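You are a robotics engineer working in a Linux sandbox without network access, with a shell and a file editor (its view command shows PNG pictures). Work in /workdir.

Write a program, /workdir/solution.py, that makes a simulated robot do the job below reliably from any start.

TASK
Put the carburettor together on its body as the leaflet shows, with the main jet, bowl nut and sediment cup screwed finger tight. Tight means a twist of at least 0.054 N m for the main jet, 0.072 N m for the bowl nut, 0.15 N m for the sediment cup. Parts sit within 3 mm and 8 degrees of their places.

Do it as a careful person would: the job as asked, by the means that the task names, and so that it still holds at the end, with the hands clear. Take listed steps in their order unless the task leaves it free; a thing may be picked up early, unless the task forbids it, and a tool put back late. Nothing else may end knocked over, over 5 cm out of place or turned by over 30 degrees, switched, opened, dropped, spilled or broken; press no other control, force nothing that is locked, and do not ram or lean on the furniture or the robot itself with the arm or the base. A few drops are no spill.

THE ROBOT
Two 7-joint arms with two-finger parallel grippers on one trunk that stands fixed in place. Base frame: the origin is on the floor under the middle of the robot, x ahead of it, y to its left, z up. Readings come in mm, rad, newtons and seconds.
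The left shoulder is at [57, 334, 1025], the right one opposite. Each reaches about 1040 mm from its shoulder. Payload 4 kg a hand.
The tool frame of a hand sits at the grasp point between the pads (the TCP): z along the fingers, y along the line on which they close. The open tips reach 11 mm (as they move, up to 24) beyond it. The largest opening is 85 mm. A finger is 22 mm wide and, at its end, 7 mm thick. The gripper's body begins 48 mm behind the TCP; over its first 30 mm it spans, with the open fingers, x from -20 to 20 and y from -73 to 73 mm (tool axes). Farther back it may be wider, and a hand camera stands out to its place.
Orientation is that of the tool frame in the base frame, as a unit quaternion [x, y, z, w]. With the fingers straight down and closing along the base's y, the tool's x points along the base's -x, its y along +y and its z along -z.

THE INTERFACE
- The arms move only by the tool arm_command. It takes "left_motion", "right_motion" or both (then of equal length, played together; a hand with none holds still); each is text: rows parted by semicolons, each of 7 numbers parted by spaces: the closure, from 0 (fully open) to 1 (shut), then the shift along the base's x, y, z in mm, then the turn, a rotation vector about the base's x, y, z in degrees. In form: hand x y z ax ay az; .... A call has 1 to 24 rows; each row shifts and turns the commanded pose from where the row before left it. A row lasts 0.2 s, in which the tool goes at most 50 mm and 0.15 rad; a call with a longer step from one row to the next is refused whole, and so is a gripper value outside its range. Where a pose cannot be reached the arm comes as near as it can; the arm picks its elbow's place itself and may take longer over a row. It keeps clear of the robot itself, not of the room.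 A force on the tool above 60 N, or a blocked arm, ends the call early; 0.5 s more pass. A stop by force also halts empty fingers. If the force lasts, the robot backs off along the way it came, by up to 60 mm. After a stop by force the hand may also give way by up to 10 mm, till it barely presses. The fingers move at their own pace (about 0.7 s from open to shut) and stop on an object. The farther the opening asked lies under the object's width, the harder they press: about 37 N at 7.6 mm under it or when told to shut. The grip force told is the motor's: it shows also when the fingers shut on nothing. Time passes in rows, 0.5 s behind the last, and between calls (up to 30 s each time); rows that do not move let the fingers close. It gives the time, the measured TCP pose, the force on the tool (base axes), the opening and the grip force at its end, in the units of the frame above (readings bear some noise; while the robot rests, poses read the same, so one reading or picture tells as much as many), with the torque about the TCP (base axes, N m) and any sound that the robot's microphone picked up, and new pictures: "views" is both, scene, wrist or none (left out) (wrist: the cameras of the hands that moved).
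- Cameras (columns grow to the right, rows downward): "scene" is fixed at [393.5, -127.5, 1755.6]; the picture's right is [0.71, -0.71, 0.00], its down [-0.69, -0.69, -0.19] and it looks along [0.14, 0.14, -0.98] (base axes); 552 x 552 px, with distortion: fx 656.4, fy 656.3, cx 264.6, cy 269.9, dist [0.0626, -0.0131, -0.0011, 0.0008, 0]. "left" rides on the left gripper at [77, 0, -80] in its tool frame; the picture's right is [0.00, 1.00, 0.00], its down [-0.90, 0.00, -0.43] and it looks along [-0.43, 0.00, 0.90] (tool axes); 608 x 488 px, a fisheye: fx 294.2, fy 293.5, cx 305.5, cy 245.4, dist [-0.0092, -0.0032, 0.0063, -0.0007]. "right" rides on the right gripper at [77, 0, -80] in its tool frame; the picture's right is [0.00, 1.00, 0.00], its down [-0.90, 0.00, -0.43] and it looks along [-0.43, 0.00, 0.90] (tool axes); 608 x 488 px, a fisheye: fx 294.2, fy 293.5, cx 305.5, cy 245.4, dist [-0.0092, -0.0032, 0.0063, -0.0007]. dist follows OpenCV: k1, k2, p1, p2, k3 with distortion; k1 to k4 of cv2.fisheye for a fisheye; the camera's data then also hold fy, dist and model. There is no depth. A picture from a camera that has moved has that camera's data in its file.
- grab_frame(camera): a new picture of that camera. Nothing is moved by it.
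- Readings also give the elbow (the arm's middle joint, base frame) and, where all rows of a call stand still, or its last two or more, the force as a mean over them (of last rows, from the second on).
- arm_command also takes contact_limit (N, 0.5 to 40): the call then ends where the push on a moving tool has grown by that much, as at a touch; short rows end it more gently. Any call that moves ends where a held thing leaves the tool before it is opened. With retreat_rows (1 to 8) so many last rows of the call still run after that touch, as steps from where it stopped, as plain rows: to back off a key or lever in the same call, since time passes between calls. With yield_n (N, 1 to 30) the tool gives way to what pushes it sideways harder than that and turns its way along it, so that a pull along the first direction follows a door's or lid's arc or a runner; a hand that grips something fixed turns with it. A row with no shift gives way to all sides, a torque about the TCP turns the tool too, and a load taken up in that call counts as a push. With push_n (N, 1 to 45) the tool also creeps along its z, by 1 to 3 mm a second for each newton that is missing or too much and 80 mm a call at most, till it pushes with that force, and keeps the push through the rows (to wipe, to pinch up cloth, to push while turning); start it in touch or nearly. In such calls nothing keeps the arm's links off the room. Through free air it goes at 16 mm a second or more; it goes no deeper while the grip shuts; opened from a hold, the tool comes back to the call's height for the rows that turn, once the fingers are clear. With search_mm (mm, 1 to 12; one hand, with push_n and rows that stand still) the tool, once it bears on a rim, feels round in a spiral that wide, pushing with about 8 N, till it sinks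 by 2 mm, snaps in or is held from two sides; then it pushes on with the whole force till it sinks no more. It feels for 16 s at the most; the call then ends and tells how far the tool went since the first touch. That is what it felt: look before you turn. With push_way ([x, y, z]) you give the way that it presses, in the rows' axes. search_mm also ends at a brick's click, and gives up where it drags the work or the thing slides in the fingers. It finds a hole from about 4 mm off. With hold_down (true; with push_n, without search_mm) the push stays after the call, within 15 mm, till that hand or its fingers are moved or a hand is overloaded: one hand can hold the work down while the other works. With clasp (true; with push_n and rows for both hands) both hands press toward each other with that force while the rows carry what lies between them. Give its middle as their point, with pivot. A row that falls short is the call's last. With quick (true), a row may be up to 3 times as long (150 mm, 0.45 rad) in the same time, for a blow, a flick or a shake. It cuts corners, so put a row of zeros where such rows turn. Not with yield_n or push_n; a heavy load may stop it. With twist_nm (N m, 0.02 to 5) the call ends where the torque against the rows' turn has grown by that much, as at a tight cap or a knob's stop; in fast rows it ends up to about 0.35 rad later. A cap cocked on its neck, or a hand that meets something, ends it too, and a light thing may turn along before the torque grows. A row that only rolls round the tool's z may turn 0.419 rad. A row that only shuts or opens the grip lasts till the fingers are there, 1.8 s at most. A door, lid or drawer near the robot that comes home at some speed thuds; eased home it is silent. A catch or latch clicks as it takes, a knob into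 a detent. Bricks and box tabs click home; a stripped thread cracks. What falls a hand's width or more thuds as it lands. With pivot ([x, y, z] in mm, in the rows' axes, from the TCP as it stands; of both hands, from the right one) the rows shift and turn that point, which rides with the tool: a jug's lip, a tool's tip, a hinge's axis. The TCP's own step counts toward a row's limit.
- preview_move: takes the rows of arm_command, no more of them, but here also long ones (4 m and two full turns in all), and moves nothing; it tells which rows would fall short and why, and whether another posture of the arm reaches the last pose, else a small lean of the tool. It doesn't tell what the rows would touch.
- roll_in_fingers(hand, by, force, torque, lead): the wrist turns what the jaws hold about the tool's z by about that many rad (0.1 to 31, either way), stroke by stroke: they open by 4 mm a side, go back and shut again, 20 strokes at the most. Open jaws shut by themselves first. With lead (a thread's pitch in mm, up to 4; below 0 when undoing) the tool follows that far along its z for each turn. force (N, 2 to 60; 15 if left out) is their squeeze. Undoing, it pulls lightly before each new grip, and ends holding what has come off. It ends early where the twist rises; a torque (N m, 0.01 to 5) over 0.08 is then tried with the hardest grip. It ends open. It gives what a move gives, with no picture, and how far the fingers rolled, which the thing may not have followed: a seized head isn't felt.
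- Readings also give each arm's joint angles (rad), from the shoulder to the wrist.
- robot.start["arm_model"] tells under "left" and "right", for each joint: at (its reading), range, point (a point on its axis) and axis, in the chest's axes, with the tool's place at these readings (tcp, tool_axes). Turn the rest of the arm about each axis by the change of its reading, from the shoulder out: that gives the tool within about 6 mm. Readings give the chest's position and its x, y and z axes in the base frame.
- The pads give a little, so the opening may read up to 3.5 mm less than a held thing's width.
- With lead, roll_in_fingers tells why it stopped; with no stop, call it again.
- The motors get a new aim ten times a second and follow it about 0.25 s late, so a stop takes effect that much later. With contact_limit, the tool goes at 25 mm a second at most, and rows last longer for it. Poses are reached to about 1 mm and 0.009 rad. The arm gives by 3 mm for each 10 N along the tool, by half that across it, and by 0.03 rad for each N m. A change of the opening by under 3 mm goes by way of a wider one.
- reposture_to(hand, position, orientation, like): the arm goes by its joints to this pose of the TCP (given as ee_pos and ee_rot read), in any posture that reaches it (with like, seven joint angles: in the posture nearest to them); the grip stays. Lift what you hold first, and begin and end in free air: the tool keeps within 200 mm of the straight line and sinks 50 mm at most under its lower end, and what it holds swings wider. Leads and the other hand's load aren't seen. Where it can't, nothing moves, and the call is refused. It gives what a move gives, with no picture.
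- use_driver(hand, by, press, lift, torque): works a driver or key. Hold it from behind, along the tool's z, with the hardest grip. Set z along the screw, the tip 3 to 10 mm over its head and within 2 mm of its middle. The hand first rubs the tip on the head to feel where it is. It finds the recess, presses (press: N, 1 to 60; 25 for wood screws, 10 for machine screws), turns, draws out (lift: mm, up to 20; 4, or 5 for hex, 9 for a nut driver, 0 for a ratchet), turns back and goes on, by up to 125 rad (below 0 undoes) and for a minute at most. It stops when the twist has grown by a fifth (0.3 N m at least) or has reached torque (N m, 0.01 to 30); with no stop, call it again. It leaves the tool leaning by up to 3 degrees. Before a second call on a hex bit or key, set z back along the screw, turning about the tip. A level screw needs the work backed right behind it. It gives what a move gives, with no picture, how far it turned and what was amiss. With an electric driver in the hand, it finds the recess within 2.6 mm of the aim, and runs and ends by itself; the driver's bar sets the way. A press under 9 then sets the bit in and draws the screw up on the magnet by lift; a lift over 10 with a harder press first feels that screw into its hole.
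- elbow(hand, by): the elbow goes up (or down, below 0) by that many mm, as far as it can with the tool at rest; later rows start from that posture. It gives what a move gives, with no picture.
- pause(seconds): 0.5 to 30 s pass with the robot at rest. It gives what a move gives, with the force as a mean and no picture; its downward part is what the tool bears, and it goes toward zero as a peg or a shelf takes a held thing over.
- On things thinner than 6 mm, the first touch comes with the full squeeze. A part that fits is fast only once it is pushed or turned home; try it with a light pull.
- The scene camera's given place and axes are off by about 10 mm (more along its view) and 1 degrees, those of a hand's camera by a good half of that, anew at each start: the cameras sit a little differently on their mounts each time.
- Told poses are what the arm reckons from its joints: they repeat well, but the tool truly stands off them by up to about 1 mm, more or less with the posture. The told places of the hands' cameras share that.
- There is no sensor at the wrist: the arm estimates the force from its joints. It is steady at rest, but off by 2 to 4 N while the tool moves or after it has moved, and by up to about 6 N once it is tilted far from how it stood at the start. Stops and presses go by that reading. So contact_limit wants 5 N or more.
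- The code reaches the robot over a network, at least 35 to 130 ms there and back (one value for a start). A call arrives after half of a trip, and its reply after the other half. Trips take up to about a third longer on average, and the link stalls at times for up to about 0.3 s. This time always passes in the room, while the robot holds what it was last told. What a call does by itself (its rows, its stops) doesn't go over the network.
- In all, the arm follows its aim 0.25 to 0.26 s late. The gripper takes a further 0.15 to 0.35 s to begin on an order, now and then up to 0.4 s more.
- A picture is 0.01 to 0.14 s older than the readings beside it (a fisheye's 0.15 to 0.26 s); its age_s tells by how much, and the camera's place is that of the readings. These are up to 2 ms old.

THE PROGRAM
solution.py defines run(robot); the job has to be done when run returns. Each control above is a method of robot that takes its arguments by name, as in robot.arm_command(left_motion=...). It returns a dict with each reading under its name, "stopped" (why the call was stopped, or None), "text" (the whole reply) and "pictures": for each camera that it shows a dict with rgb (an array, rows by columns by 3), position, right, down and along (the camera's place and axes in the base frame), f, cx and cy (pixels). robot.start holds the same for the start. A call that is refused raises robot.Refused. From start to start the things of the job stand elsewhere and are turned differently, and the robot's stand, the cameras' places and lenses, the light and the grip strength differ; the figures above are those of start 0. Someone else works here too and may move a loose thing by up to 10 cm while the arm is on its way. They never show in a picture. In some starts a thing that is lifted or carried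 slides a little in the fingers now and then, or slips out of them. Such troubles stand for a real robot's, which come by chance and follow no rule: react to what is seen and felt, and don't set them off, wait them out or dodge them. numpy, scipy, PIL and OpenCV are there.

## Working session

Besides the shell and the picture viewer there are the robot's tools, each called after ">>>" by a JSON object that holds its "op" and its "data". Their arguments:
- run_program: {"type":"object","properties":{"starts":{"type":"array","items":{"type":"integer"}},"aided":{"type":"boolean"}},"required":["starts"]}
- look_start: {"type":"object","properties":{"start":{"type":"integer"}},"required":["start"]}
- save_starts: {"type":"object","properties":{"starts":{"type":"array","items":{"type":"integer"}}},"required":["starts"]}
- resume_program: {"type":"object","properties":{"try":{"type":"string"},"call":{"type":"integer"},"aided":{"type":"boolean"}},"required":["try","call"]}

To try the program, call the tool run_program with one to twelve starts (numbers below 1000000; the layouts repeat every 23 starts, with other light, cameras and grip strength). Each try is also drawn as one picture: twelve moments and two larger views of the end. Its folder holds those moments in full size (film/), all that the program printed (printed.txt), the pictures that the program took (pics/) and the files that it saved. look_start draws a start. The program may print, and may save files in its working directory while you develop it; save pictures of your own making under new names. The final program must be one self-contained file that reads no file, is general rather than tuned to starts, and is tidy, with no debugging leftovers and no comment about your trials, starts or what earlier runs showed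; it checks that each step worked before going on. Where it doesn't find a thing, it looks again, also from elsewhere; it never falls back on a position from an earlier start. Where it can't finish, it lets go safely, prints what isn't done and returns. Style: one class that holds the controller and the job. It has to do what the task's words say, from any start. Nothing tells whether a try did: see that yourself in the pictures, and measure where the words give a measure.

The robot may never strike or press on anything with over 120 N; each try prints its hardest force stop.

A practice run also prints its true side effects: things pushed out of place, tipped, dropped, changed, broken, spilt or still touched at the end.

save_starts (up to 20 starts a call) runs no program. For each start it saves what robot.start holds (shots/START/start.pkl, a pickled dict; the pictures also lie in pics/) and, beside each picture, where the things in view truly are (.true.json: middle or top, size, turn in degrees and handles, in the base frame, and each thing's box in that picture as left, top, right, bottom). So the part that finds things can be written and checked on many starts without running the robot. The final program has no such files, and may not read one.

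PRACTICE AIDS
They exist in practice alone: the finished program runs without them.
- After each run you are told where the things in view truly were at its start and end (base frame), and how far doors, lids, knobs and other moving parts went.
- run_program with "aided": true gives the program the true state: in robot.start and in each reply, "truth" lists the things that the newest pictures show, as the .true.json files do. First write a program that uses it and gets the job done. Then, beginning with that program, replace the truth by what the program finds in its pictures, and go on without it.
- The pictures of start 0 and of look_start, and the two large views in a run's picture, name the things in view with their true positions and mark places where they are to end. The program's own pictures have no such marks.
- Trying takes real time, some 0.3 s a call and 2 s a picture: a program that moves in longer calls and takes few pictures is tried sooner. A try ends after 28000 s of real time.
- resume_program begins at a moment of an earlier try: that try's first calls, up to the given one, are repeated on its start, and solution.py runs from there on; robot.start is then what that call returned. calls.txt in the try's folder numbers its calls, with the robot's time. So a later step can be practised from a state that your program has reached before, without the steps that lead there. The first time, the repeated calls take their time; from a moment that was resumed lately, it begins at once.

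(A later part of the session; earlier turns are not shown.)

```bash
cd /workdir; wc -l src/* dev/*.py build.sh; cat build.sh; cat src/a_*.py
```

```text
   200 src/a_geometry.py
   136 src/b_models.py
   284 src/c_vision.py
    47 src/d_head.py
   195 src/e_motion.py
   203 src/f_finding.py
   364 src/g_job.py
    74 dev/ba.py
    46 dev/base.py
    26 dev/bodies.py
    34 dev/dims.py
    30 dev/dims2.py
   168 dev/e1.py
   188 dev/e2.py
    26 dev/e3.py
    39 dev/explore.py
    84 dev/harness.py
    40 dev/kin.py
    68 dev/lib.py
    50 dev/meas.py
    28 dev/plan.py
    62 dev/proto.py
    32 dev/sheet.py
     8 dev/show.py
     6 dev/sub.py
     9 dev/t1.py
     4 dev/t2.py
    17 dev/t3.py
     9 dev/t4.py
    12 dev/x_twist.py
     6 build.sh
  2495 total
#!/bin/bash
# build.sh [resume-run part-name] ; STOP=part ; FINAL=1
cd /workdir; cat src/[a-g]_*.py > solution.py
[ -n "$FINAL" ] && exit
R=None; [ -n "$1" ] && R="'/workdir/runs/$1/ck_${2// /_}.pkl'" && grep "CHECKPOINT $2 [0-9]" runs/$1/log.txt
echo "RESUME=$R; STOP='$STOP'" >> solution.py; cat dev/harness.py >> solution.py; [ -n "$EXTRA" ] && cat $EXTRA >> solution.py; python3 -m py_compile solution.py
"""Puts a float carburettor together with the right hand and its camera.

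Every thing on the table is a model of simple prisms. The models are found in the pictures by
their edges and colours, and they also tell where the hand has room. Lengths are in mm and
angles in degrees. A model's z axis points up as it sits in the finished carburettor.
"""
from types import SimpleNamespace as Record

import cv2
import numpy as np
from scipy.spatial import KDTree
from scipy.spatial.transform import Rotation

X, Y, Z = np.eye(3)
# Materials. ANY is for solids that only stand for the room something takes.
BRASS, STEEL, CAST, CREAM, BLACK, RED, GREEN, BLUE, MESH, PAINT, WOOD, PAPER, ANY = range(13)


def changed(record, **fields):
    return Record(**{**vars(record), **fields})


def unit(vectors):
    return vectors / (np.linalg.norm(vectors, axis=-1, keepdims=True) + 1e-12)


def wrap(angle):
    return (angle + 180) % 360 - 180


def bearing(vector):
    return np.degrees(np.arctan2(vector[1], vector[0]))


def turn(degrees):
    """The matrix of a rotation vector."""
    return Rotation.from_rotvec(degrees, degrees=True).as_matrix()


def turn_between(start, end):
    return Rotation.from_matrix(end @ start.T).as_rotvec(degrees=True)


def tilt(thing):
    """The angle between a thing's z axis and the upright."""
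    return np.degrees(np.arccos(thing.axes[2, 2].clip(-1, 1)))


def hand_axes(heading, lean):
    """Tool axes: the camera is on the heading's side, and the fingers lean toward it."""
    return turn(heading * Z) @ turn(-lean * Y) @ np.diag([1., -1., -1.])


def heading_and_lean(axes):
    """The inverse of hand_axes."""
    forward = unit(np.cross(Z, axes[:, 1]))
    return bearing(forward), np.degrees(np.arctan2(forward @ axes[:, 2], -axes[2, 2]))


def grid(*spans, step):
    """Offsets that reach so far to both sides along each axis."""
    ticks = [np.arange(-(span // step), span // step + 1) * step for span in spans]
    return np.stack(np.meshgrid(*ticks), -1).reshape(-1, len(spans))


def solid(foot, head, low, high, material, bore=0., middle=(0, 0)):
    """The solid between two level convex outlines, with an upright round bore at its middle."""
    return Record(material=material, bore=bore, middle=np.array(middle, float), weight=float(material != ANY),
                  bottom=np.c_[foot, np.full(len(foot), low)],
                  top=np.c_[head, np.full(len(head), high)])


def circle(radius, at=(0, 0), sides=36):
    angles = (np.arange(sides) + .5) * 2 * np.pi / sides
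    return radius * np.c_[np.cos(angles), np.sin(angles)] + at


def oblong(left, right, front, back):
    return np.array([[left, front], [right, front], [right, back], [left, back]], float)


def disc(radius, low, high, material, at=(0, 0), bore=0., top_radius=None):
    return solid(circle(radius, at), circle(top_radius or radius, at), low, high, material, bore, at)


def hexagon(across, low, high, material, bore=0.):
    outline = circle(across / np.sqrt(3), sides=6)
    return solid(outline, outline, low, high, material, bore)


def block(left, right, front, back, low, high, material):
    outline = oblong(left, right, front, back)
    return solid(outline, outline, low, high, material, middle=outline.mean(0))


def telling(piece, weight):
    """A solid whose edges count for more than their length, since they tell the most."""
    piece.weight = weight
    return piece


def model(*solids, step=.7, axes=np.eye(3)):
    """Samples of the solids' edges and faces, and the planes that bound each solid, turned to the axes."""
    edges, faces, hulls = [], [], []

    def shares(length):
        count = max(1, round(length / step))
        return (np.arange(count)[:, None] + .5) / count

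    def add_edge(start, end, one, other):
        length = np.linalg.norm(end - start)
        along = shares(length)
        weight = length / len(along) * piece.weight
        edges.extend([*point, *(end - start) / length, *one, *other, weight]
                     for point in start + along * (end - start))

    def add_face(a, b, c, d, normal, material):
        width = np.linalg.norm(b - a + c - d) / 2
        height = np.linalg.norm(d - a + c - b) / 2
        u, v = shares(width / 2), shares(height / 2)[:, None]
        points = ((1 - v) * (a + u * (b - a)) + v * (d + u * (c - d))).reshape(-1, 3)
        faces.extend([*point, *normal, material, width * height / len(points)] for point in points)

    for piece in solids:
        bottom, top, sides = piece.bottom, piece.top, len(piece.top)
        normals = unit(np.cross(np.roll(bottom, -1, 0) - bottom, top - bottom))
        if piece.bore < .6 * np.linalg.norm(top[0, :2] - piece.middle):
            reaches = np.r_[(normals * top).sum(1), top[0, 2], -bottom[0, 2]]
            hulls.append((np.vstack([normals, Z, -Z]) @ axes.T, reaches))
        for i in range(sides):
            add_face(bottom[i - 1], bottom[i], top[i], top[i - 1], normals[i - 1], piece.material)
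            add_edge(bottom[i], top[i], normals[i - 1], normals[i])
        for rim, facing in (top, Z), (bottom, -Z):
            centre = np.r_[piece.middle, rim[0, 2]]
            inner = centre + piece.bore * unit(rim - centre)
            for i in range(sides):
                add_edge(rim[i - 1], rim[i], normals[i - 1], facing)
                add_face(rim[i - 1], rim[i], inner[i], inner[i - 1], facing, piece.material)
            mouth = np.c_[circle(piece.bore, piece.middle), np.full(36, rim[0, 2])]
            for i in range(36 if piece.bore else 0):
                add_edge(mouth[i - 1], mouth[i], facing, unit(centre - mouth[i]))
    edges, faces = np.array(edges), np.array(faces)
    edges[:, :12] = edges[:, :12] @ np.kron(np.eye(4), axes.T)
    faces[:, :6] = faces[:, :6] @ np.kron(np.eye(2), axes.T)
    points = np.vstack([edges[:, :3], faces[:, :3]])
    points = points[np.unique((points / step).round(), axis=0, return_index=True)[1]]
    return Record(edges=edges, faces=faces, hulls=hulls, points=points, radius=np.linalg.norm(points, axis=1).max())


def placed(shape, origin, axes=np.eye(3)):
    return Record(shape=shape, origin=np.array(origin, float), axes=axes)


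def resting(shape, point, level, axes):
    """The shape with these axes, over the point and down on the level."""
    return placed(shape, [*point[:2], level - (shape.edges[:, :3] @ axes[2]).min()], axes)


def in_world(thing, points):
    return np.asarray(points) @ thing.axes.T + thing.origin


def in_thing(thing, points):
    return (np.asarray(points) - thing.origin) @ thing.axes


def sunk(thing, others):
    """The share of a thing that lies well inside the others."""
    points = in_world(thing, thing.shape.points[::3])
    inside = np.zeros(len(points), bool)
    for other in others:
        for normals, reaches in other.shape.hulls:
            inside |= (in_thing(other, points) @ normals.T < reaches - 1.5).all(1)
    return inside.mean()


def grip_on(thing, tcp, axes):
    """The thing as it lies in the axes of a hand at this pose."""
    return placed(thing.shape, (thing.origin - tcp) @ axes, axes.T @ thing.axes)


def carried(grip, tcp, axes):
    return placed(grip.shape, tcp + axes @ grip.origin, axes @ grip.axes)


def holding(grip, origin, axes):
    """The pose of the hand that holds a thing at this origin and with these axes."""
    axes = axes @ grip.axes.T
    return origin - axes @ grip.origin, axes


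def paced(steps, pace):
    """The same way in rows of at most pace mm and 8 degrees that set off and end gently."""
    effort = np.maximum(np.linalg.norm(steps[:, :3], axis=1) / pace,
                        np.linalg.norm(steps[:, 3:], axis=1) / 8) + 1e-6
    rows = np.r_[.4, np.ones(int(effort.sum()) + 1), .4]
    marks = np.r_[0, np.cumsum(rows)] * effort.sum() / rows.sum()
    sums = np.vstack([np.zeros(6), np.cumsum(steps, 0)])
    way = [np.interp(marks, np.r_[0, np.cumsum(effort)], column) for column in sums.T]
    return np.diff(np.transpose(way), axis=0)
```

```bash
cd /workdir; cat src/b_*.py
```

```text
SEAT, BOSS = (0, -15.5), (68, 0)
BODY = model(
    block(-59.3, 94.3, -44.3, 47.3, 0, 6, PAINT),
    *[disc(4.6, 6, 7, STEEL, (x, y)) for x in (-50, 85) for y in (-35, 38)],
    block(-35, 35, 33.4, 38.6, 6, 52.5, PAINT),
    block(-29, 29, -33, 33, 12, 47, ANY),
    block(30, 55, -7, 7, 41, 54, ANY),
    disc(32, 54.3, 60, CAST),
    disc(26.4, 60, 66, CAST, bore=24),
    disc(6.9, 60, 79, CAST),
    disc(6.9, 79, 80, CAST, bore=3.25, top_radius=6),
    disc(5.2, 60, 65, BRASS, SEAT, bore=3),
    block(-8.8, -5.5, -23.1, -16, 60, 83, CAST),
    block(5.5, 8.8, -23.1, -16, 60, 83, CAST),
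    disc(14.9, 41, 60, CAST, BOSS),
    disc(9, 60, 68, CAST, BOSS, bore=6.35),
    block(65, 71, -35, -15, 45, 51, ANY),
    step=1.5)
PLATE = model(block(-59.3, 94.3, -44.3, 47.3, 0, 6, PAINT), step=4)
LEAFLET = model(solid(oblong(-210, 210, 0, 193), oblong(-210, 210, 134, 136), 0, 265, PAPER, middle=(0, 135)), step=5)
FLOAT_OUTLINE = np.array([turn(angle * Z)[:2, 0] * 22.8 for angle in np.linspace(61, 299, 25)])
# The loose things, the most telling first.
SHAPES = {
    'jet board': model(block(-85, 85, -55, 55, 0, 12, WOOD), block(-24, -16, 14, 38, 12, 20, WOOD),
                       block(56, 64, 8.5, 43.5, 12, 20, WOOD), disc(2, 12, 20, WOOD, (20, 26)),
                       *[disc(radius, 11.9, 12.1, BLACK, (x, -28))
                         for x, radius in ((-60, 3.5), (-20, 3.3), (20, 3), (60, 6.2))], step=1.5),
    'float bowl': model(disc(29.2, -14.9, 13.3, BRASS), disc(29.2, 13.3, 14.6, BRASS, top_radius=28),
                        disc(27, -15, -14.9, BRASS), telling(disc(2.8, 14.6, 14.7, BRASS), 9), step=1),
    'seal board': model(block(-42, 42, -42, 42, 0, 10, WOOD), block(-20, -12, -34, 34, 10, 18, WOOD),
                        block(12, 20, -34, 34, 10, 18, WOOD), step=1.5),
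    'notched rest': model(block(-16, 16, -16, 16, 0, 4.6, WOOD), block(-6, 6, -6, 6, 4.6, 13.8, WOOD)),
    'float': model(solid(FLOAT_OUTLINE, FLOAT_OUTLINE, -7.8, 7.8, CREAM, bore=7.7),
                   telling(block(11, 23.2, -4.8, 4.8, 1.3, 2.2, STEEL), 5), step=1),
    'bowl seal': model(disc(29.6, -.4, .4, BLACK, bore=26.7), step=1),
    'cup seal': model(disc(13.5, -.8, 1, GREEN, bore=9.9)),
    'fibre washer': model(disc(7.8, -.6, 1, RED, bore=3.1)),
    'hinge pin': model(disc(1.4, -12.9, 12.9, STEEL), *[telling(disc(1.4, z, z + .1, STEEL), 3) for z in (-13, 12.9)],
                       axes=turn(90 * X)),
    'sediment cup': model(disc(12.9, -16.5, 7, CAST), disc(12.9, 7, 9, CAST, top_radius=11.8),
                          hexagon(15.4, 9, 16.5, CAST)),
    'main jet': model(disc(2.6, -14, -9, BRASS), hexagon(11.7, -9, 1, BRASS), disc(2.3, 1, 13.8, BRASS)),
    'fuel strainer': model(disc(5.9, -11, -9, BLUE), disc(5.9, -9, -1, MESH), disc(5.9, -1, 1, BLUE),
                           disc(5.9, 1, 9, MESH), disc(5.9, 9, 11, BLUE)),
    'bowl nut': model(hexagon(14, -5.5, 5.5, STEEL, bore=2.7)),
    'emulsion tube': model(disc(2.9, -9.8, 9.4, BRASS), disc(2.9, 9.4, 10, BRASS, top_radius=2.4)),
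    'float needle': model(disc(1.1, -10, -8, RED, top_radius=2.7), disc(2.7, -8, 9.7, STEEL))}
# The turn about z after which a thing that is not round looks the same again.
PERIODS = {'jet board': 360, 'seal board': 180, 'notched rest': 90, 'float': 360, 'hinge pin': 180,
           'sediment cup': 60, 'main jet': 60, 'bowl nut': 60}
# By how much the parts may have fallen over; by less than 60 they lean on something.
FALLS = {'float bowl': (180, 90, 20), 'float': (180, -90, 20), 'bowl seal': (12,), 'sediment cup': (180, 90, 45),
         'main jet': (107, 80, 45), 'fuel strainer': (90, 45), 'bowl nut': (90, 45), 'emulsion tube': (90, 40),
         'float needle': (90, 40)}
# The thin parts are laid out on holders, where they are looked for first.
HOLDERS = {'bowl seal': ('seal board', (0, 0, 19)), 'cup seal': ('jet board', (60, 26, 21)),
           'fibre washer': ('jet board', (-20, 26, 21)), 'hinge pin': ('notched rest', (0, 0, 15))}


def part(seat, sign, width, tips, entry, rest=None, floor=None, give=2.5, squeeze=0, ahead=0, aside=0,
         ways=range(0, 360, 10), leeway=3, within=.4, reversible=False, keyed=False, pitch=0, twist=0):
    """How a part is held and put in. Heights are those of its middle, in the body's axes.

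    seat: where it ends. sign: the merit from which a close look is believed to show it.
    width, squeeze: its width in the grip and the opening asked. ways: headings to take it from.
    tips: the fingertips' height on it. ahead, aside: its place between the pads.
    entry: just clear of what it goes into. rest: where it comes to bear.
    floor: for a part that is let fall, the lowest that the fingertips may go instead.
    give: how far short of that it may stop. within: how exactly it is brought over its seat.
    leeway: how much more than it must the hand may lean as it puts the part in.
    reversible: it is the same from both ends. keyed: its x axis must end toward the body's front.
    pitch, twist: of its thread, and when it is tight.
    """
    return Record(**locals())


FLATS = range(30, 360, 60)
# The parts in the leaflet's order.
PARTS = {
    'emulsion tube': part((0, 0, 64), .2, 5.9, tips=2, entry=90, floor=82, within=.25, reversible=True),
    'main jet': part((0, 0, 89), .19, 12, tips=-4.5, entry=94, rest=92, give=1.3, ways=FLATS, pitch=.8, twist=.054),
    'float needle': part((*SEAT, 64), .16, 5.5, tips=4.5, entry=78.2, floor=83.7, give=1.3, ahead=4, within=.2),
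    'float': part((0, 0, 74), .26, 46, tips=-4, entry=98, rest=74, squeeze=38, leeway=10, keyed=True,
                  ways=[way + off for way in (0, 180) for off in range(-44, 45, 11)]),
    'hinge pin': part((0, -19.7, 79), .15, 26, tips=-4, entry=84.5, rest=79, give=2, ahead=5, ways=(0, 180),
                      keyed=True),
    'bowl seal': part((0, 0, 61), .33, 4.5, tips=-3.2, entry=86, floor=83, aside=26.95, leeway=20),
    'float bowl': part((0, 0, 77), .24, 58.5, tips=-5, entry=98, rest=77, squeeze=50, leeway=10),
    'fibre washer': part((0, 0, 93), .3, 16, tips=-2.5, entry=104, rest=95.5, leeway=20),
    'bowl nut': part((0, 0, 100), .23, 14, tips=-3, entry=108.5, rest=104.5, give=2, ways=FLATS, reversible=True,
                     pitch=.8, twist=.072),
    'fuel strainer': part((*BOSS, 71), .22, 12, tips=2, entry=79, rest=71, leeway=8, reversible=True),
    'cup seal': part((*BOSS, 61), .35, 27, tips=-3, entry=69, floor=60.7, squeeze=23, leeway=20),
    'sediment cup': part((*BOSS, 78.8), .2, 25.8, tips=-6.5, entry=98.5, rest=82.5, give=1.3, pitch=1.25, twist=.15)}


def fingertip(gap):
    """How far the fingertips reach beyond the TCP at this opening."""
    return np.sqrt(57.15 ** 2 - (gap / 2 - 5.4) ** 2) - 32.95


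def hand_boxes(gap):
    """The low and high corners of boxes that enclose the +y half of the hand, in tool axes."""
    inner, tip = gap / 2, fingertip(gap)
    boxes = np.array([[-11, inner, tip - 38, 11, inner + 7.5, tip],
                      [-9, inner, tip - 45, 9, inner + 14, tip - 9],
                      [-15, inner, -60, 15, inner + 33, tip - 41],
                      [-20, 0, -80, 20, 73, -42],
                      [-42, 0, -140, 42, 50, -78],
                      [0, 0, -125, 105, 30, -65],
                      [-50, 0, -360, 50, 50, -140]])
    return boxes[:, :3], boxes[:, 3:]


# How much more room each of these boxes is given than the fingers' ends.
MARGINS = np.array([0, 0, 2, 4, 4, 4, 4])


# For each material: log(red / green), log(blue / green) and log(green), then the spread of each.
COLOURS = np.array([[.15, -.55, -.2, .09, .2, .6],
                    [.02, -.03, -.1, .06, .08, .8],
                    [.01, -.03, -.1, .03, .04, .6],
                    [.02, -.12, .5, .04, .06, .35],
                    [.0, -.03, -1.1, .13, .18, .4],
                    [.62, -.2, -.35, .2, .13, .4],
                    [-.35, -.38, -.1, .18, .12, .4],
                    [-.27, .38, -.35, .15, .16, .65],
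                    [-.1, .14, -.05, .13, .17, .55],
                    [-.21, .21, -.35, .07, .06, .45],
                    [.17, -.31, .25, .045, .07, .4],
                    [.01, -.03, .55, .05, .06, .25]], np.float32)
TABLE_COLOUR = np.array([0, 0, -.22, .04, .05, .17], np.float32)
FAINT, COLOUR_WEIGHT, DOUBT = .025, .2, .02
MIDDLE = np.array([304, 244])
```

```bash
cd /workdir; cat src/c_*.py src/d_*.py
```

```text
def new_view(picture, tcp, axes, gap):
    """A hand picture with its edge and colour maps, both relative to the table's grey."""
    rgb = cv2.GaussianBlur(picture['rgb'].astype(np.float32), (0, 0), .7) + 4
    pixels = rgb[20:330:4, 90:520:4].reshape(-1, 3)
    pixels = pixels[(pixels[:, 1] > 50) & (pixels[:, 1] < 210)]
    tints = np.log(pixels[:, [0, 2]] / pixels[:, 1:2])
    tint = np.zeros(2)
    for spread in .25, .15, .1, .06:
        distance = np.linalg.norm(tints - tint, axis=1)
        plain = distance <= max(spread, np.percentile(distance, 5))
        tint = np.median(tints[plain], axis=0)
    rgb /= np.median(pixels[plain], axis=0)
    across, down = (cv2.Sobel(rgb, -1, *order) / 8 for order in ((1, 0), (0, 1)))
    red, green, blue = np.log(rgb).transpose(2, 0, 1)
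    low, high = hand_boxes(gap)
    boxes = [np.r_[side * np.eye(3), -side * np.eye(3)] for side in (np.ones(3), np.array([1, -1, 1]))]
    hand = Record(hulls=[(planes, np.r_[b, -a] + .6) for planes in boxes for a, b in zip(low[:4], high[:4])],
                  radius=110)
    return Record(
        slopes=np.dstack([(a * b).mean(2) for a, b in ((across, across), (across, down), (down, down))]),
        colours=np.dstack([red - green, blue - green, green]),
        told=Rotation.from_matrix(np.transpose([picture[k] for k in ('right', 'down', 'along')])).as_matrix(),
        focal=np.array([picture['f'], picture['fy']]), centre=np.array([picture['cx'], picture['cy']]),
        distortion=np.r_[picture['dist'][::-1], 1], hand=placed(hand, tcp, axes), covers=[])


def mounted(view, mount):
    """The view from a camera that sits at mount: its place from the TCP and its turn, in told axes."""
    return changed(view, eye=view.hand.origin + view.told @ mount[:3], facing=view.told @ turn(mount[3:]))


def from_hand(view, things):
    """The view in the axes of the hand that took it, with the things that then stood around."""
    hand, *covers = (grip_on(thing, view.hand.origin, view.hand.axes) for thing in (view.hand, *things))
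    return changed(view, eye=in_thing(view.hand, view.eye), facing=view.hand.axes.T @ view.facing,
                   hand=hand, covers=covers)


def project(view, points):
    local = (points - view.eye) @ view.facing
    aside = np.hypot(local[..., :1], local[..., 1:2]) + 1e-9
    angle = np.minimum(np.arctan2(aside, local[..., 2:]), 1.3)
    return local[..., :2] / aside * angle * np.polyval(view.distortion, angle ** 2) * view.focal + view.centre


def rays(view, pixels):
    plane = (pixels - view.centre) / view.focal
    bent = np.linalg.norm(plane, axis=1, keepdims=True) + 1e-9
    angle = bent / np.polyval(view.distortion, bent ** 2)
    return np.c_[plane / bent * np.sin(angle), np.cos(angle)] @ view.facing.T


def sample(image, pixels):
    """The image's values at an array of pixels with two leading axes."""
    return cv2.remap(image, pixels.astype(np.float32), None, cv2.INTER_LINEAR, borderMode=cv2.BORDER_REPLICATE)


def hidden(eye, points, things):
    """Which points lie behind or in one of the things, as seen from the eye."""
    behind = np.zeros(len(points), bool)
    for thing in things:
        start = in_thing(thing, points)
        way = in_thing(thing, eye) - start
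        nearest = start + way * (-(start * way).sum(1) / (way * way).sum(1)).clip(0, 1)[:, None]
        near = ~behind & ((nearest * nearest).sum(1) < thing.shape.radius ** 2)
        start, way = start[near], way[near]
        for normals, reaches in thing.shape.hulls if len(way) else ():
            rate = way @ normals.T + 1e-9
            crossing = (reaches - .15 - start @ normals.T) / rate
            behind[near] |= np.where(rate < 0, crossing, 0).max(1).clip(0) < np.where(rate > 0, crossing, 1).min(1)
    return behind


def in_sight(view, points, things):
    """Which points the picture shows, neither behind the hand nor behind one of the things."""
    pixels = project(view, points)
    inside = (np.linalg.norm((pixels - view.centre) / view.focal, axis=1) < 1) & (abs(pixels - MIDDLE) < MIDDLE - 6).all(1)
    return inside & ~hidden(view.eye, points, [view.hand, *view.covers, *things])


def shown(thing, view, others, count):
    """Evenly spread samples of the edges and of the faces that the view shows of a thing."""
    eye = in_thing(thing, view.eye)
    edges, faces = thing.shape.edges, thing.shape.faces
    sight = unit(eye - edges[:, :3])
    one, other = (edges[:, 6:9] * sight).sum(1), (edges[:, 9:12] * sight).sum(1)
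    sharp = (edges[:, 6:9] * edges[:, 9:12]).sum(1) < .9
    drawn = (one * other < 0) | sharp & (one + other > 0)
    lengths = drawn * edges[:, 12] * np.linalg.norm(np.cross(sight, edges[:, 3:6]), axis=1)
    areas = faces[:, 7] * (faces[:, 3:6] * unit(eye - faces[:, :3])).sum(1).clip(0) * (faces[:, 6] != ANY)
    materials = faces[:, 6].astype(int)
    areas /= np.sqrt(np.bincount(materials, areas) + .01 * areas.sum())[materials]
    kept = []
    for samples, weights in (edges, lengths), (faces, areas):
        sums = np.cumsum(weights)
        samples = samples[np.searchsorted(sums, (np.arange(count) + .5) / count * sums[-1])]
        kept.append(samples[in_sight(view, in_world(thing, samples[:, :3]), [thing, *others])])
    return kept


def edge_normals(thing, view, edges):
    """Where edge samples lie in the picture, and the directions across them."""
    pixels = project(view, in_world(thing, edges[:, :3]))
    along = unit(project(view, in_world(thing, edges[:, :3] + .05 * edges[:, 3:6])) - pixels)
    return pixels, along[:, ::-1] * [1, -1]


def edge_slopes(view, pixels, normals):
    """The picture's slope across and along edges with these normals."""
    xx, xy, yy = np.moveaxis(sample(view.slopes, pixels), -1, 0)
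    x, y = normals.T
    across = xx * x * x + 2 * xy * x * y + yy * y * y
    return np.sqrt(across.clip(0)), np.sqrt((xx + yy - across).clip(0))


def colour_match(colours, materials):
    """From 1 for the colour of each material down to -1 for another; the table's own grey tells nothing."""
    def like(known):
        return 1 / (1 + (((colours - known[..., :3]) / known[..., 3:]) ** 2).sum(-1) ** 2 / 40)
    not_wood = 1 - .7 * like(COLOURS[WOOD]) * (materials == BRASS)
    return like(COLOURS[materials]) * not_wood * (2 - like(TABLE_COLOUR)) - 1


def cleared(view, things):
    """The view without the edges that these things account for."""
    known = np.zeros(view.slopes.shape[:2], np.uint8)
    for thing in things:
        pixels = project(view, in_world(thing, shown(thing, view, things, 900)[0][:, :3])).round().astype(int)
        known[pixels[:, 1], pixels[:, 0]] = 1
    known = cv2.dilate(known, cv2.getStructuringElement(cv2.MORPH_ELLIPSE, (7, 7)))
    return changed(view, slopes=view.slopes * (1 - known[..., None]))


def scores(thing, views, others=(), shifts=np.zeros((1, 3)), count=90):
    """How well the thing's edges and colours agree with the views, at each of the shifts."""
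    total, weights = np.zeros((2, len(shifts))), 1e-9
    for view in views:
        edges, faces = shown(thing, view, others, count)
        if min(len(edges), len(faces)) < count / 8:
            continue
        pixels = project(view, in_world(thing, edges[:, :3]) + shifts[:, None])
        across, along = edge_slopes(view, pixels, edge_normals(thing, view, edges)[1])
        colours = sample(view.colours, project(view, in_world(thing, faces[:, :3]) + shifts[:, None]))
        weight = len(edges) / np.linalg.norm(view.eye - thing.origin) ** 2
        total[0] += weight * (across / (across + FAINT) - along / (along + FAINT)).mean(1)
        total[1] += weight * COLOUR_WEIGHT * colour_match(colours, faces[:, 6].astype(int)).mean(1)
        weights += weight * (.85 + .15 * count / len(edges))
    return total / weights


def matches(thing, view, others, reach, count):
    """For the thing's edge samples, the edges in the picture within reach pixels."""
    edges = shown(thing, view, others, count)[0]
    if len(edges) < 5:
        return []
    pixels, normals = edge_normals(thing, view, edges)
    offsets = np.arange(-reach - .5, reach + .6, .5)
    across, along = edge_slopes(view, pixels + offsets[:, None, None] * normals, normals)
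    before, here, after = across[:-3], across[1:-2], across[2:-1]
    merit = (across / (across + FAINT) - along / (along + FAINT))[1:-2] * (here > before) * (here >= after)
    best = (merit / (1 + (offsets[1:-2, None] / reach) ** 2)).argmax(0)
    column = np.arange(len(edges))
    left, top, right = (across[np.clip(best + k, 0, len(offsets) - 1), column] for k in (-1, 1, 3))
    offset = offsets[best + 1] + (.5 * (right - left) / (2 * top - left - right + 1e-9)).clip(-.5, .5)
    return [Record(view=view, points=edges[:, :3], normals=normals,
                   pixels=pixels + offset[:, None] * normals, weights=merit[best, column].clip(0))]


def shifted(thing, change, frame=np.eye(3)):
    """The thing after a shift and a turn that are given in the frame's axes."""
    return placed(thing.shape, thing.origin + frame @ change[:3], turn(frame @ change[3:6]) @ thing.axes)


def solve(residuals, weights, slack, spread, change=None):
    """The change of some values, each within about its slack, that best cancels the residuals."""
    change = np.zeros(len(slack)) if change is None else change
    free = np.diag(slack)[np.flatnonzero(slack)]
    scaled = np.linalg.lstsq(free.T, change, rcond=None)[0]
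    for _ in range(4):
        misses = residuals(scaled @ free)
        rates = np.array([residuals(scaled @ free + 1e-4 * row) - misses for row in free]) * 1e4
        trust = weights / (1 + (misses / spread) ** 2)
        scaled -= np.linalg.solve((rates * trust) @ rates.T + np.eye(len(free)), rates @ (trust * misses) + scaled)
    return scaled @ free


def misses(thing, found, mount=None):
    """By how many pixels the thing's edges miss those that were found."""
    return np.concatenate([
        ((project(m.view if mount is None else mounted(m.view, mount), in_world(thing, m.points)) - m.pixels)
         * m.normals).sum(1) for m in found])


def refine(thing, views, others, slack, reaches=(4, 2.5, 1.5), count=250, frame=np.eye(3)):
    """The thing shifted and turned, within the six slacks, so that its edges fit the views."""
    change = np.zeros(6)
    for reach in reaches:
        found = [m for view in views for m in matches(shifted(thing, change, frame), view, others, reach, count)]
        if found:
            change = solve(lambda x: misses(shifted(thing, x, frame), found),
                           np.concatenate([m.weights for m in found]), slack, reach / 3, change)
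    return shifted(thing, change, frame)


def merit(thing, views, others=(), shifts=np.zeros((1, 3)), count=200):
    return scores(thing, views, others, shifts, count).sum(0)


def search(starts, views, others, span, keep=3):
    """The merit of the best fit to the views, and that fit, from starts shifted level by up to span."""
    scale = max(view.focal[0] / np.linalg.norm(view.eye - starts[0].origin) for view in views)
    step = np.clip(2.2 / scale, span / 10, span / 3)
    shifts = grid(span, span, 0, step=step)
    options = []
    for thing in starts:
        merits = merit(thing, views, others, shifts, 60)
        options.append((merits.max(), placed(thing.shape, thing.origin + shifts[merits.argmax()], thing.axes)))
    reaches = np.geomspace(max(4, 2 * step * scale), 1.5, 4)
    fits = []
    for _, thing in sorted(options, key=lambda option: -option[0])[:keep]:
        askew = round(tilt(thing)) % 90 > 0
        fit = refine(thing, views, others, [step, step, .1 + askew, 8 * askew, 8 * askew, 8], reaches, 150)
        fits.append((merit(fit, views, others)[0] - DOUBT * (int(tilt(thing) > 1) + askew), fit))
    return best_of(fits)


def best_of(options):
    return max(options, key=lambda option: option[0])


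def spots(shape, views, height, others, count):
    """The likeliest places, at this height, for a thing of this shape's colours and size."""
    areas = np.bincount(shape.faces[:, 6].astype(int), shape.faces[:, 7], ANY + 1)[:ANY]
    size = np.sqrt(areas.sum() / 6)
    found = []
    for view in views:
        blur = max(2.5, .35 * size * view.focal[0] / (view.eye[2] - height))
        evidence = np.max([colour_match(view.colours, m) for m in np.flatnonzero(areas > .1 * areas.sum())], 0)
        evidence = (evidence + .7).clip(0, 1.2)
        if size < 30:
            slopes = view.slopes * (evidence / (view.slopes[..., 0] + view.slopes[..., 2] + 2 * FAINT ** 2))[..., None]
            xx, xy, yy = cv2.GaussianBlur(slopes, (0, 0), blur).transpose(2, 0, 1)
            evidence = xx + yy - np.hypot(xx - yy, 2 * xy)
        else:
            evidence = cv2.GaussianBlur(evidence, (0, 0), blur)
        rows, columns = np.nonzero((evidence == cv2.dilate(evidence, np.ones((7, 7)))) & (evidence > .03))
        sights = rays(view, np.c_[columns, rows])
        points = view.eye + sights * ((height - view.eye[2]) / np.minimum(sights[:, 2:], -.01))
        free = in_sight(view, points - 12 * sights, others) & (sights[:, 2] < -.45)
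        free &= ~hidden(view.eye, points + 15 * sights, [other for other in others if other.shape is LEAFLET])
        found += zip(evidence[rows, columns][free], points[free])
    if not found:
        return []
    strengths, points = map(np.array, zip(*found))
    strengths /= np.sqrt(1 + sum(in_sight(view, points + 10 * Z, others) for view in views))
    near = np.linalg.norm(points[:, None] - points, axis=2) < 6 + size / 3
    best = []
    while len(best) < count and strengths.any():
        group = near[(near @ strengths).argmax()] * strengths
        best.append(group @ points / group.sum())
        strengths = strengths * (np.linalg.norm(points - best[-1], axis=1) > 8 + size / 2) * (group == 0)
    return best


def calibrate(body, views, mount, rise=20):
    """The body's place, at most about rise higher or lower, and the camera's mount, from views of the body."""
    found = []
    for view in views:
        view = [mounted(view, mount)]
        shifts = grid(16, 16, 0, step=1.)
        own = placed(BODY, body.origin + shifts[merit(body, view, (), shifts).argmax()], body.axes)
        own = refine(own, view, (), [5, 5, 10, 1, 1, 3], (5, 3, 2), 600)
        found += matches(own, view[0], (), 2, 600)
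    slack = [20, 20, rise, 0, 0, 5, 6, 6, 6, 1, 1, 1]
    change = None
    for spread in 10, 3, 1, .5, .5:
        change = solve(lambda x: misses(shifted(body, x), found, mount + x[6:]),
                       np.concatenate([m.weights for m in found]), slack, spread, change)
        if spread <= 1:
            found = [m for view in views
                     for m in matches(shifted(body, change), mounted(view, mount + change[6:]), (), 2, 1200)]
    return shifted(body, change), mount + change[6:]


LEAST_RADIUS, MOST_ROLL = 262, 160
CAMERA = np.array([77, 0, -80])
PARKED = np.array([200, 70, 175])
# Ways from pose to pose: so far drawn in, so far raised, and whether the hand is set upright.
DETOURS = [(inward, upward, upright) for inward, upward in (
    (0, 0), (0, 40), (0, 80), (70, 40), (70, 100), (140, 100), (70, 200), (140, 300)) for upright in (0, 1)]
# Where a part may lie, on the body and on the table: the height, the sides in the body's axes, and
# how many spots are tried there. Then places from which to look the table over.
SEARCH_LEVELS = (95, (-35, 35, -35, 35), 1), (65, (-35, 85, -35, 35), 2), (10, (-475, 510, -220, 270), 8)
STATIONS = [(337, -60), (207, -60), (17, -100), (-173, -60), (-303, -60)]
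MORE_STATIONS = [(-300, 130), (330, 130), (-420, 20), (450, 20), (-110, -150), (140, -150), (-200, 200), (230, 200)]
# Merits from which a fit is worth a closer look, is believed, and is beyond doubt.
POSSIBLE, LIKELY, SURE = .12, .2, .36
PLAY, HOVER, TRIES = 11, 22, 5
LEANS = *range(-35, -10, 5), *range(-10, 11, 2), *range(15, 66, 5)


class Mishap(Exception):
    """Something went wrong that another try may mend."""


class Lost(Exception):
    """A part is nowhere to be seen."""


class Assembly:
    """The robot's controller and the job."""

    def __init__(self, robot):
        self.robot = robot
        self.state = {}
        self.note(robot.start)
        arm = robot.start['arm_model']['right']
        joints = np.array(arm['point'])
        self.shoulder = np.r_[joints[0, :2], joints[1, 2]] + robot.start['chest position']
        self.links = np.linalg.norm(joints[[3, 5]] - joints[[1, 3]], axis=1)
        self.hand_length = np.linalg.norm(arm['tcp'] - joints[5])
        self.closure = 0.
        self.table = 740.
        self.mount = None
        self.things = {}
        self.failures = []
        self.handled = set()
        self.held = self.grip = None
        self.glimpses = []
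```

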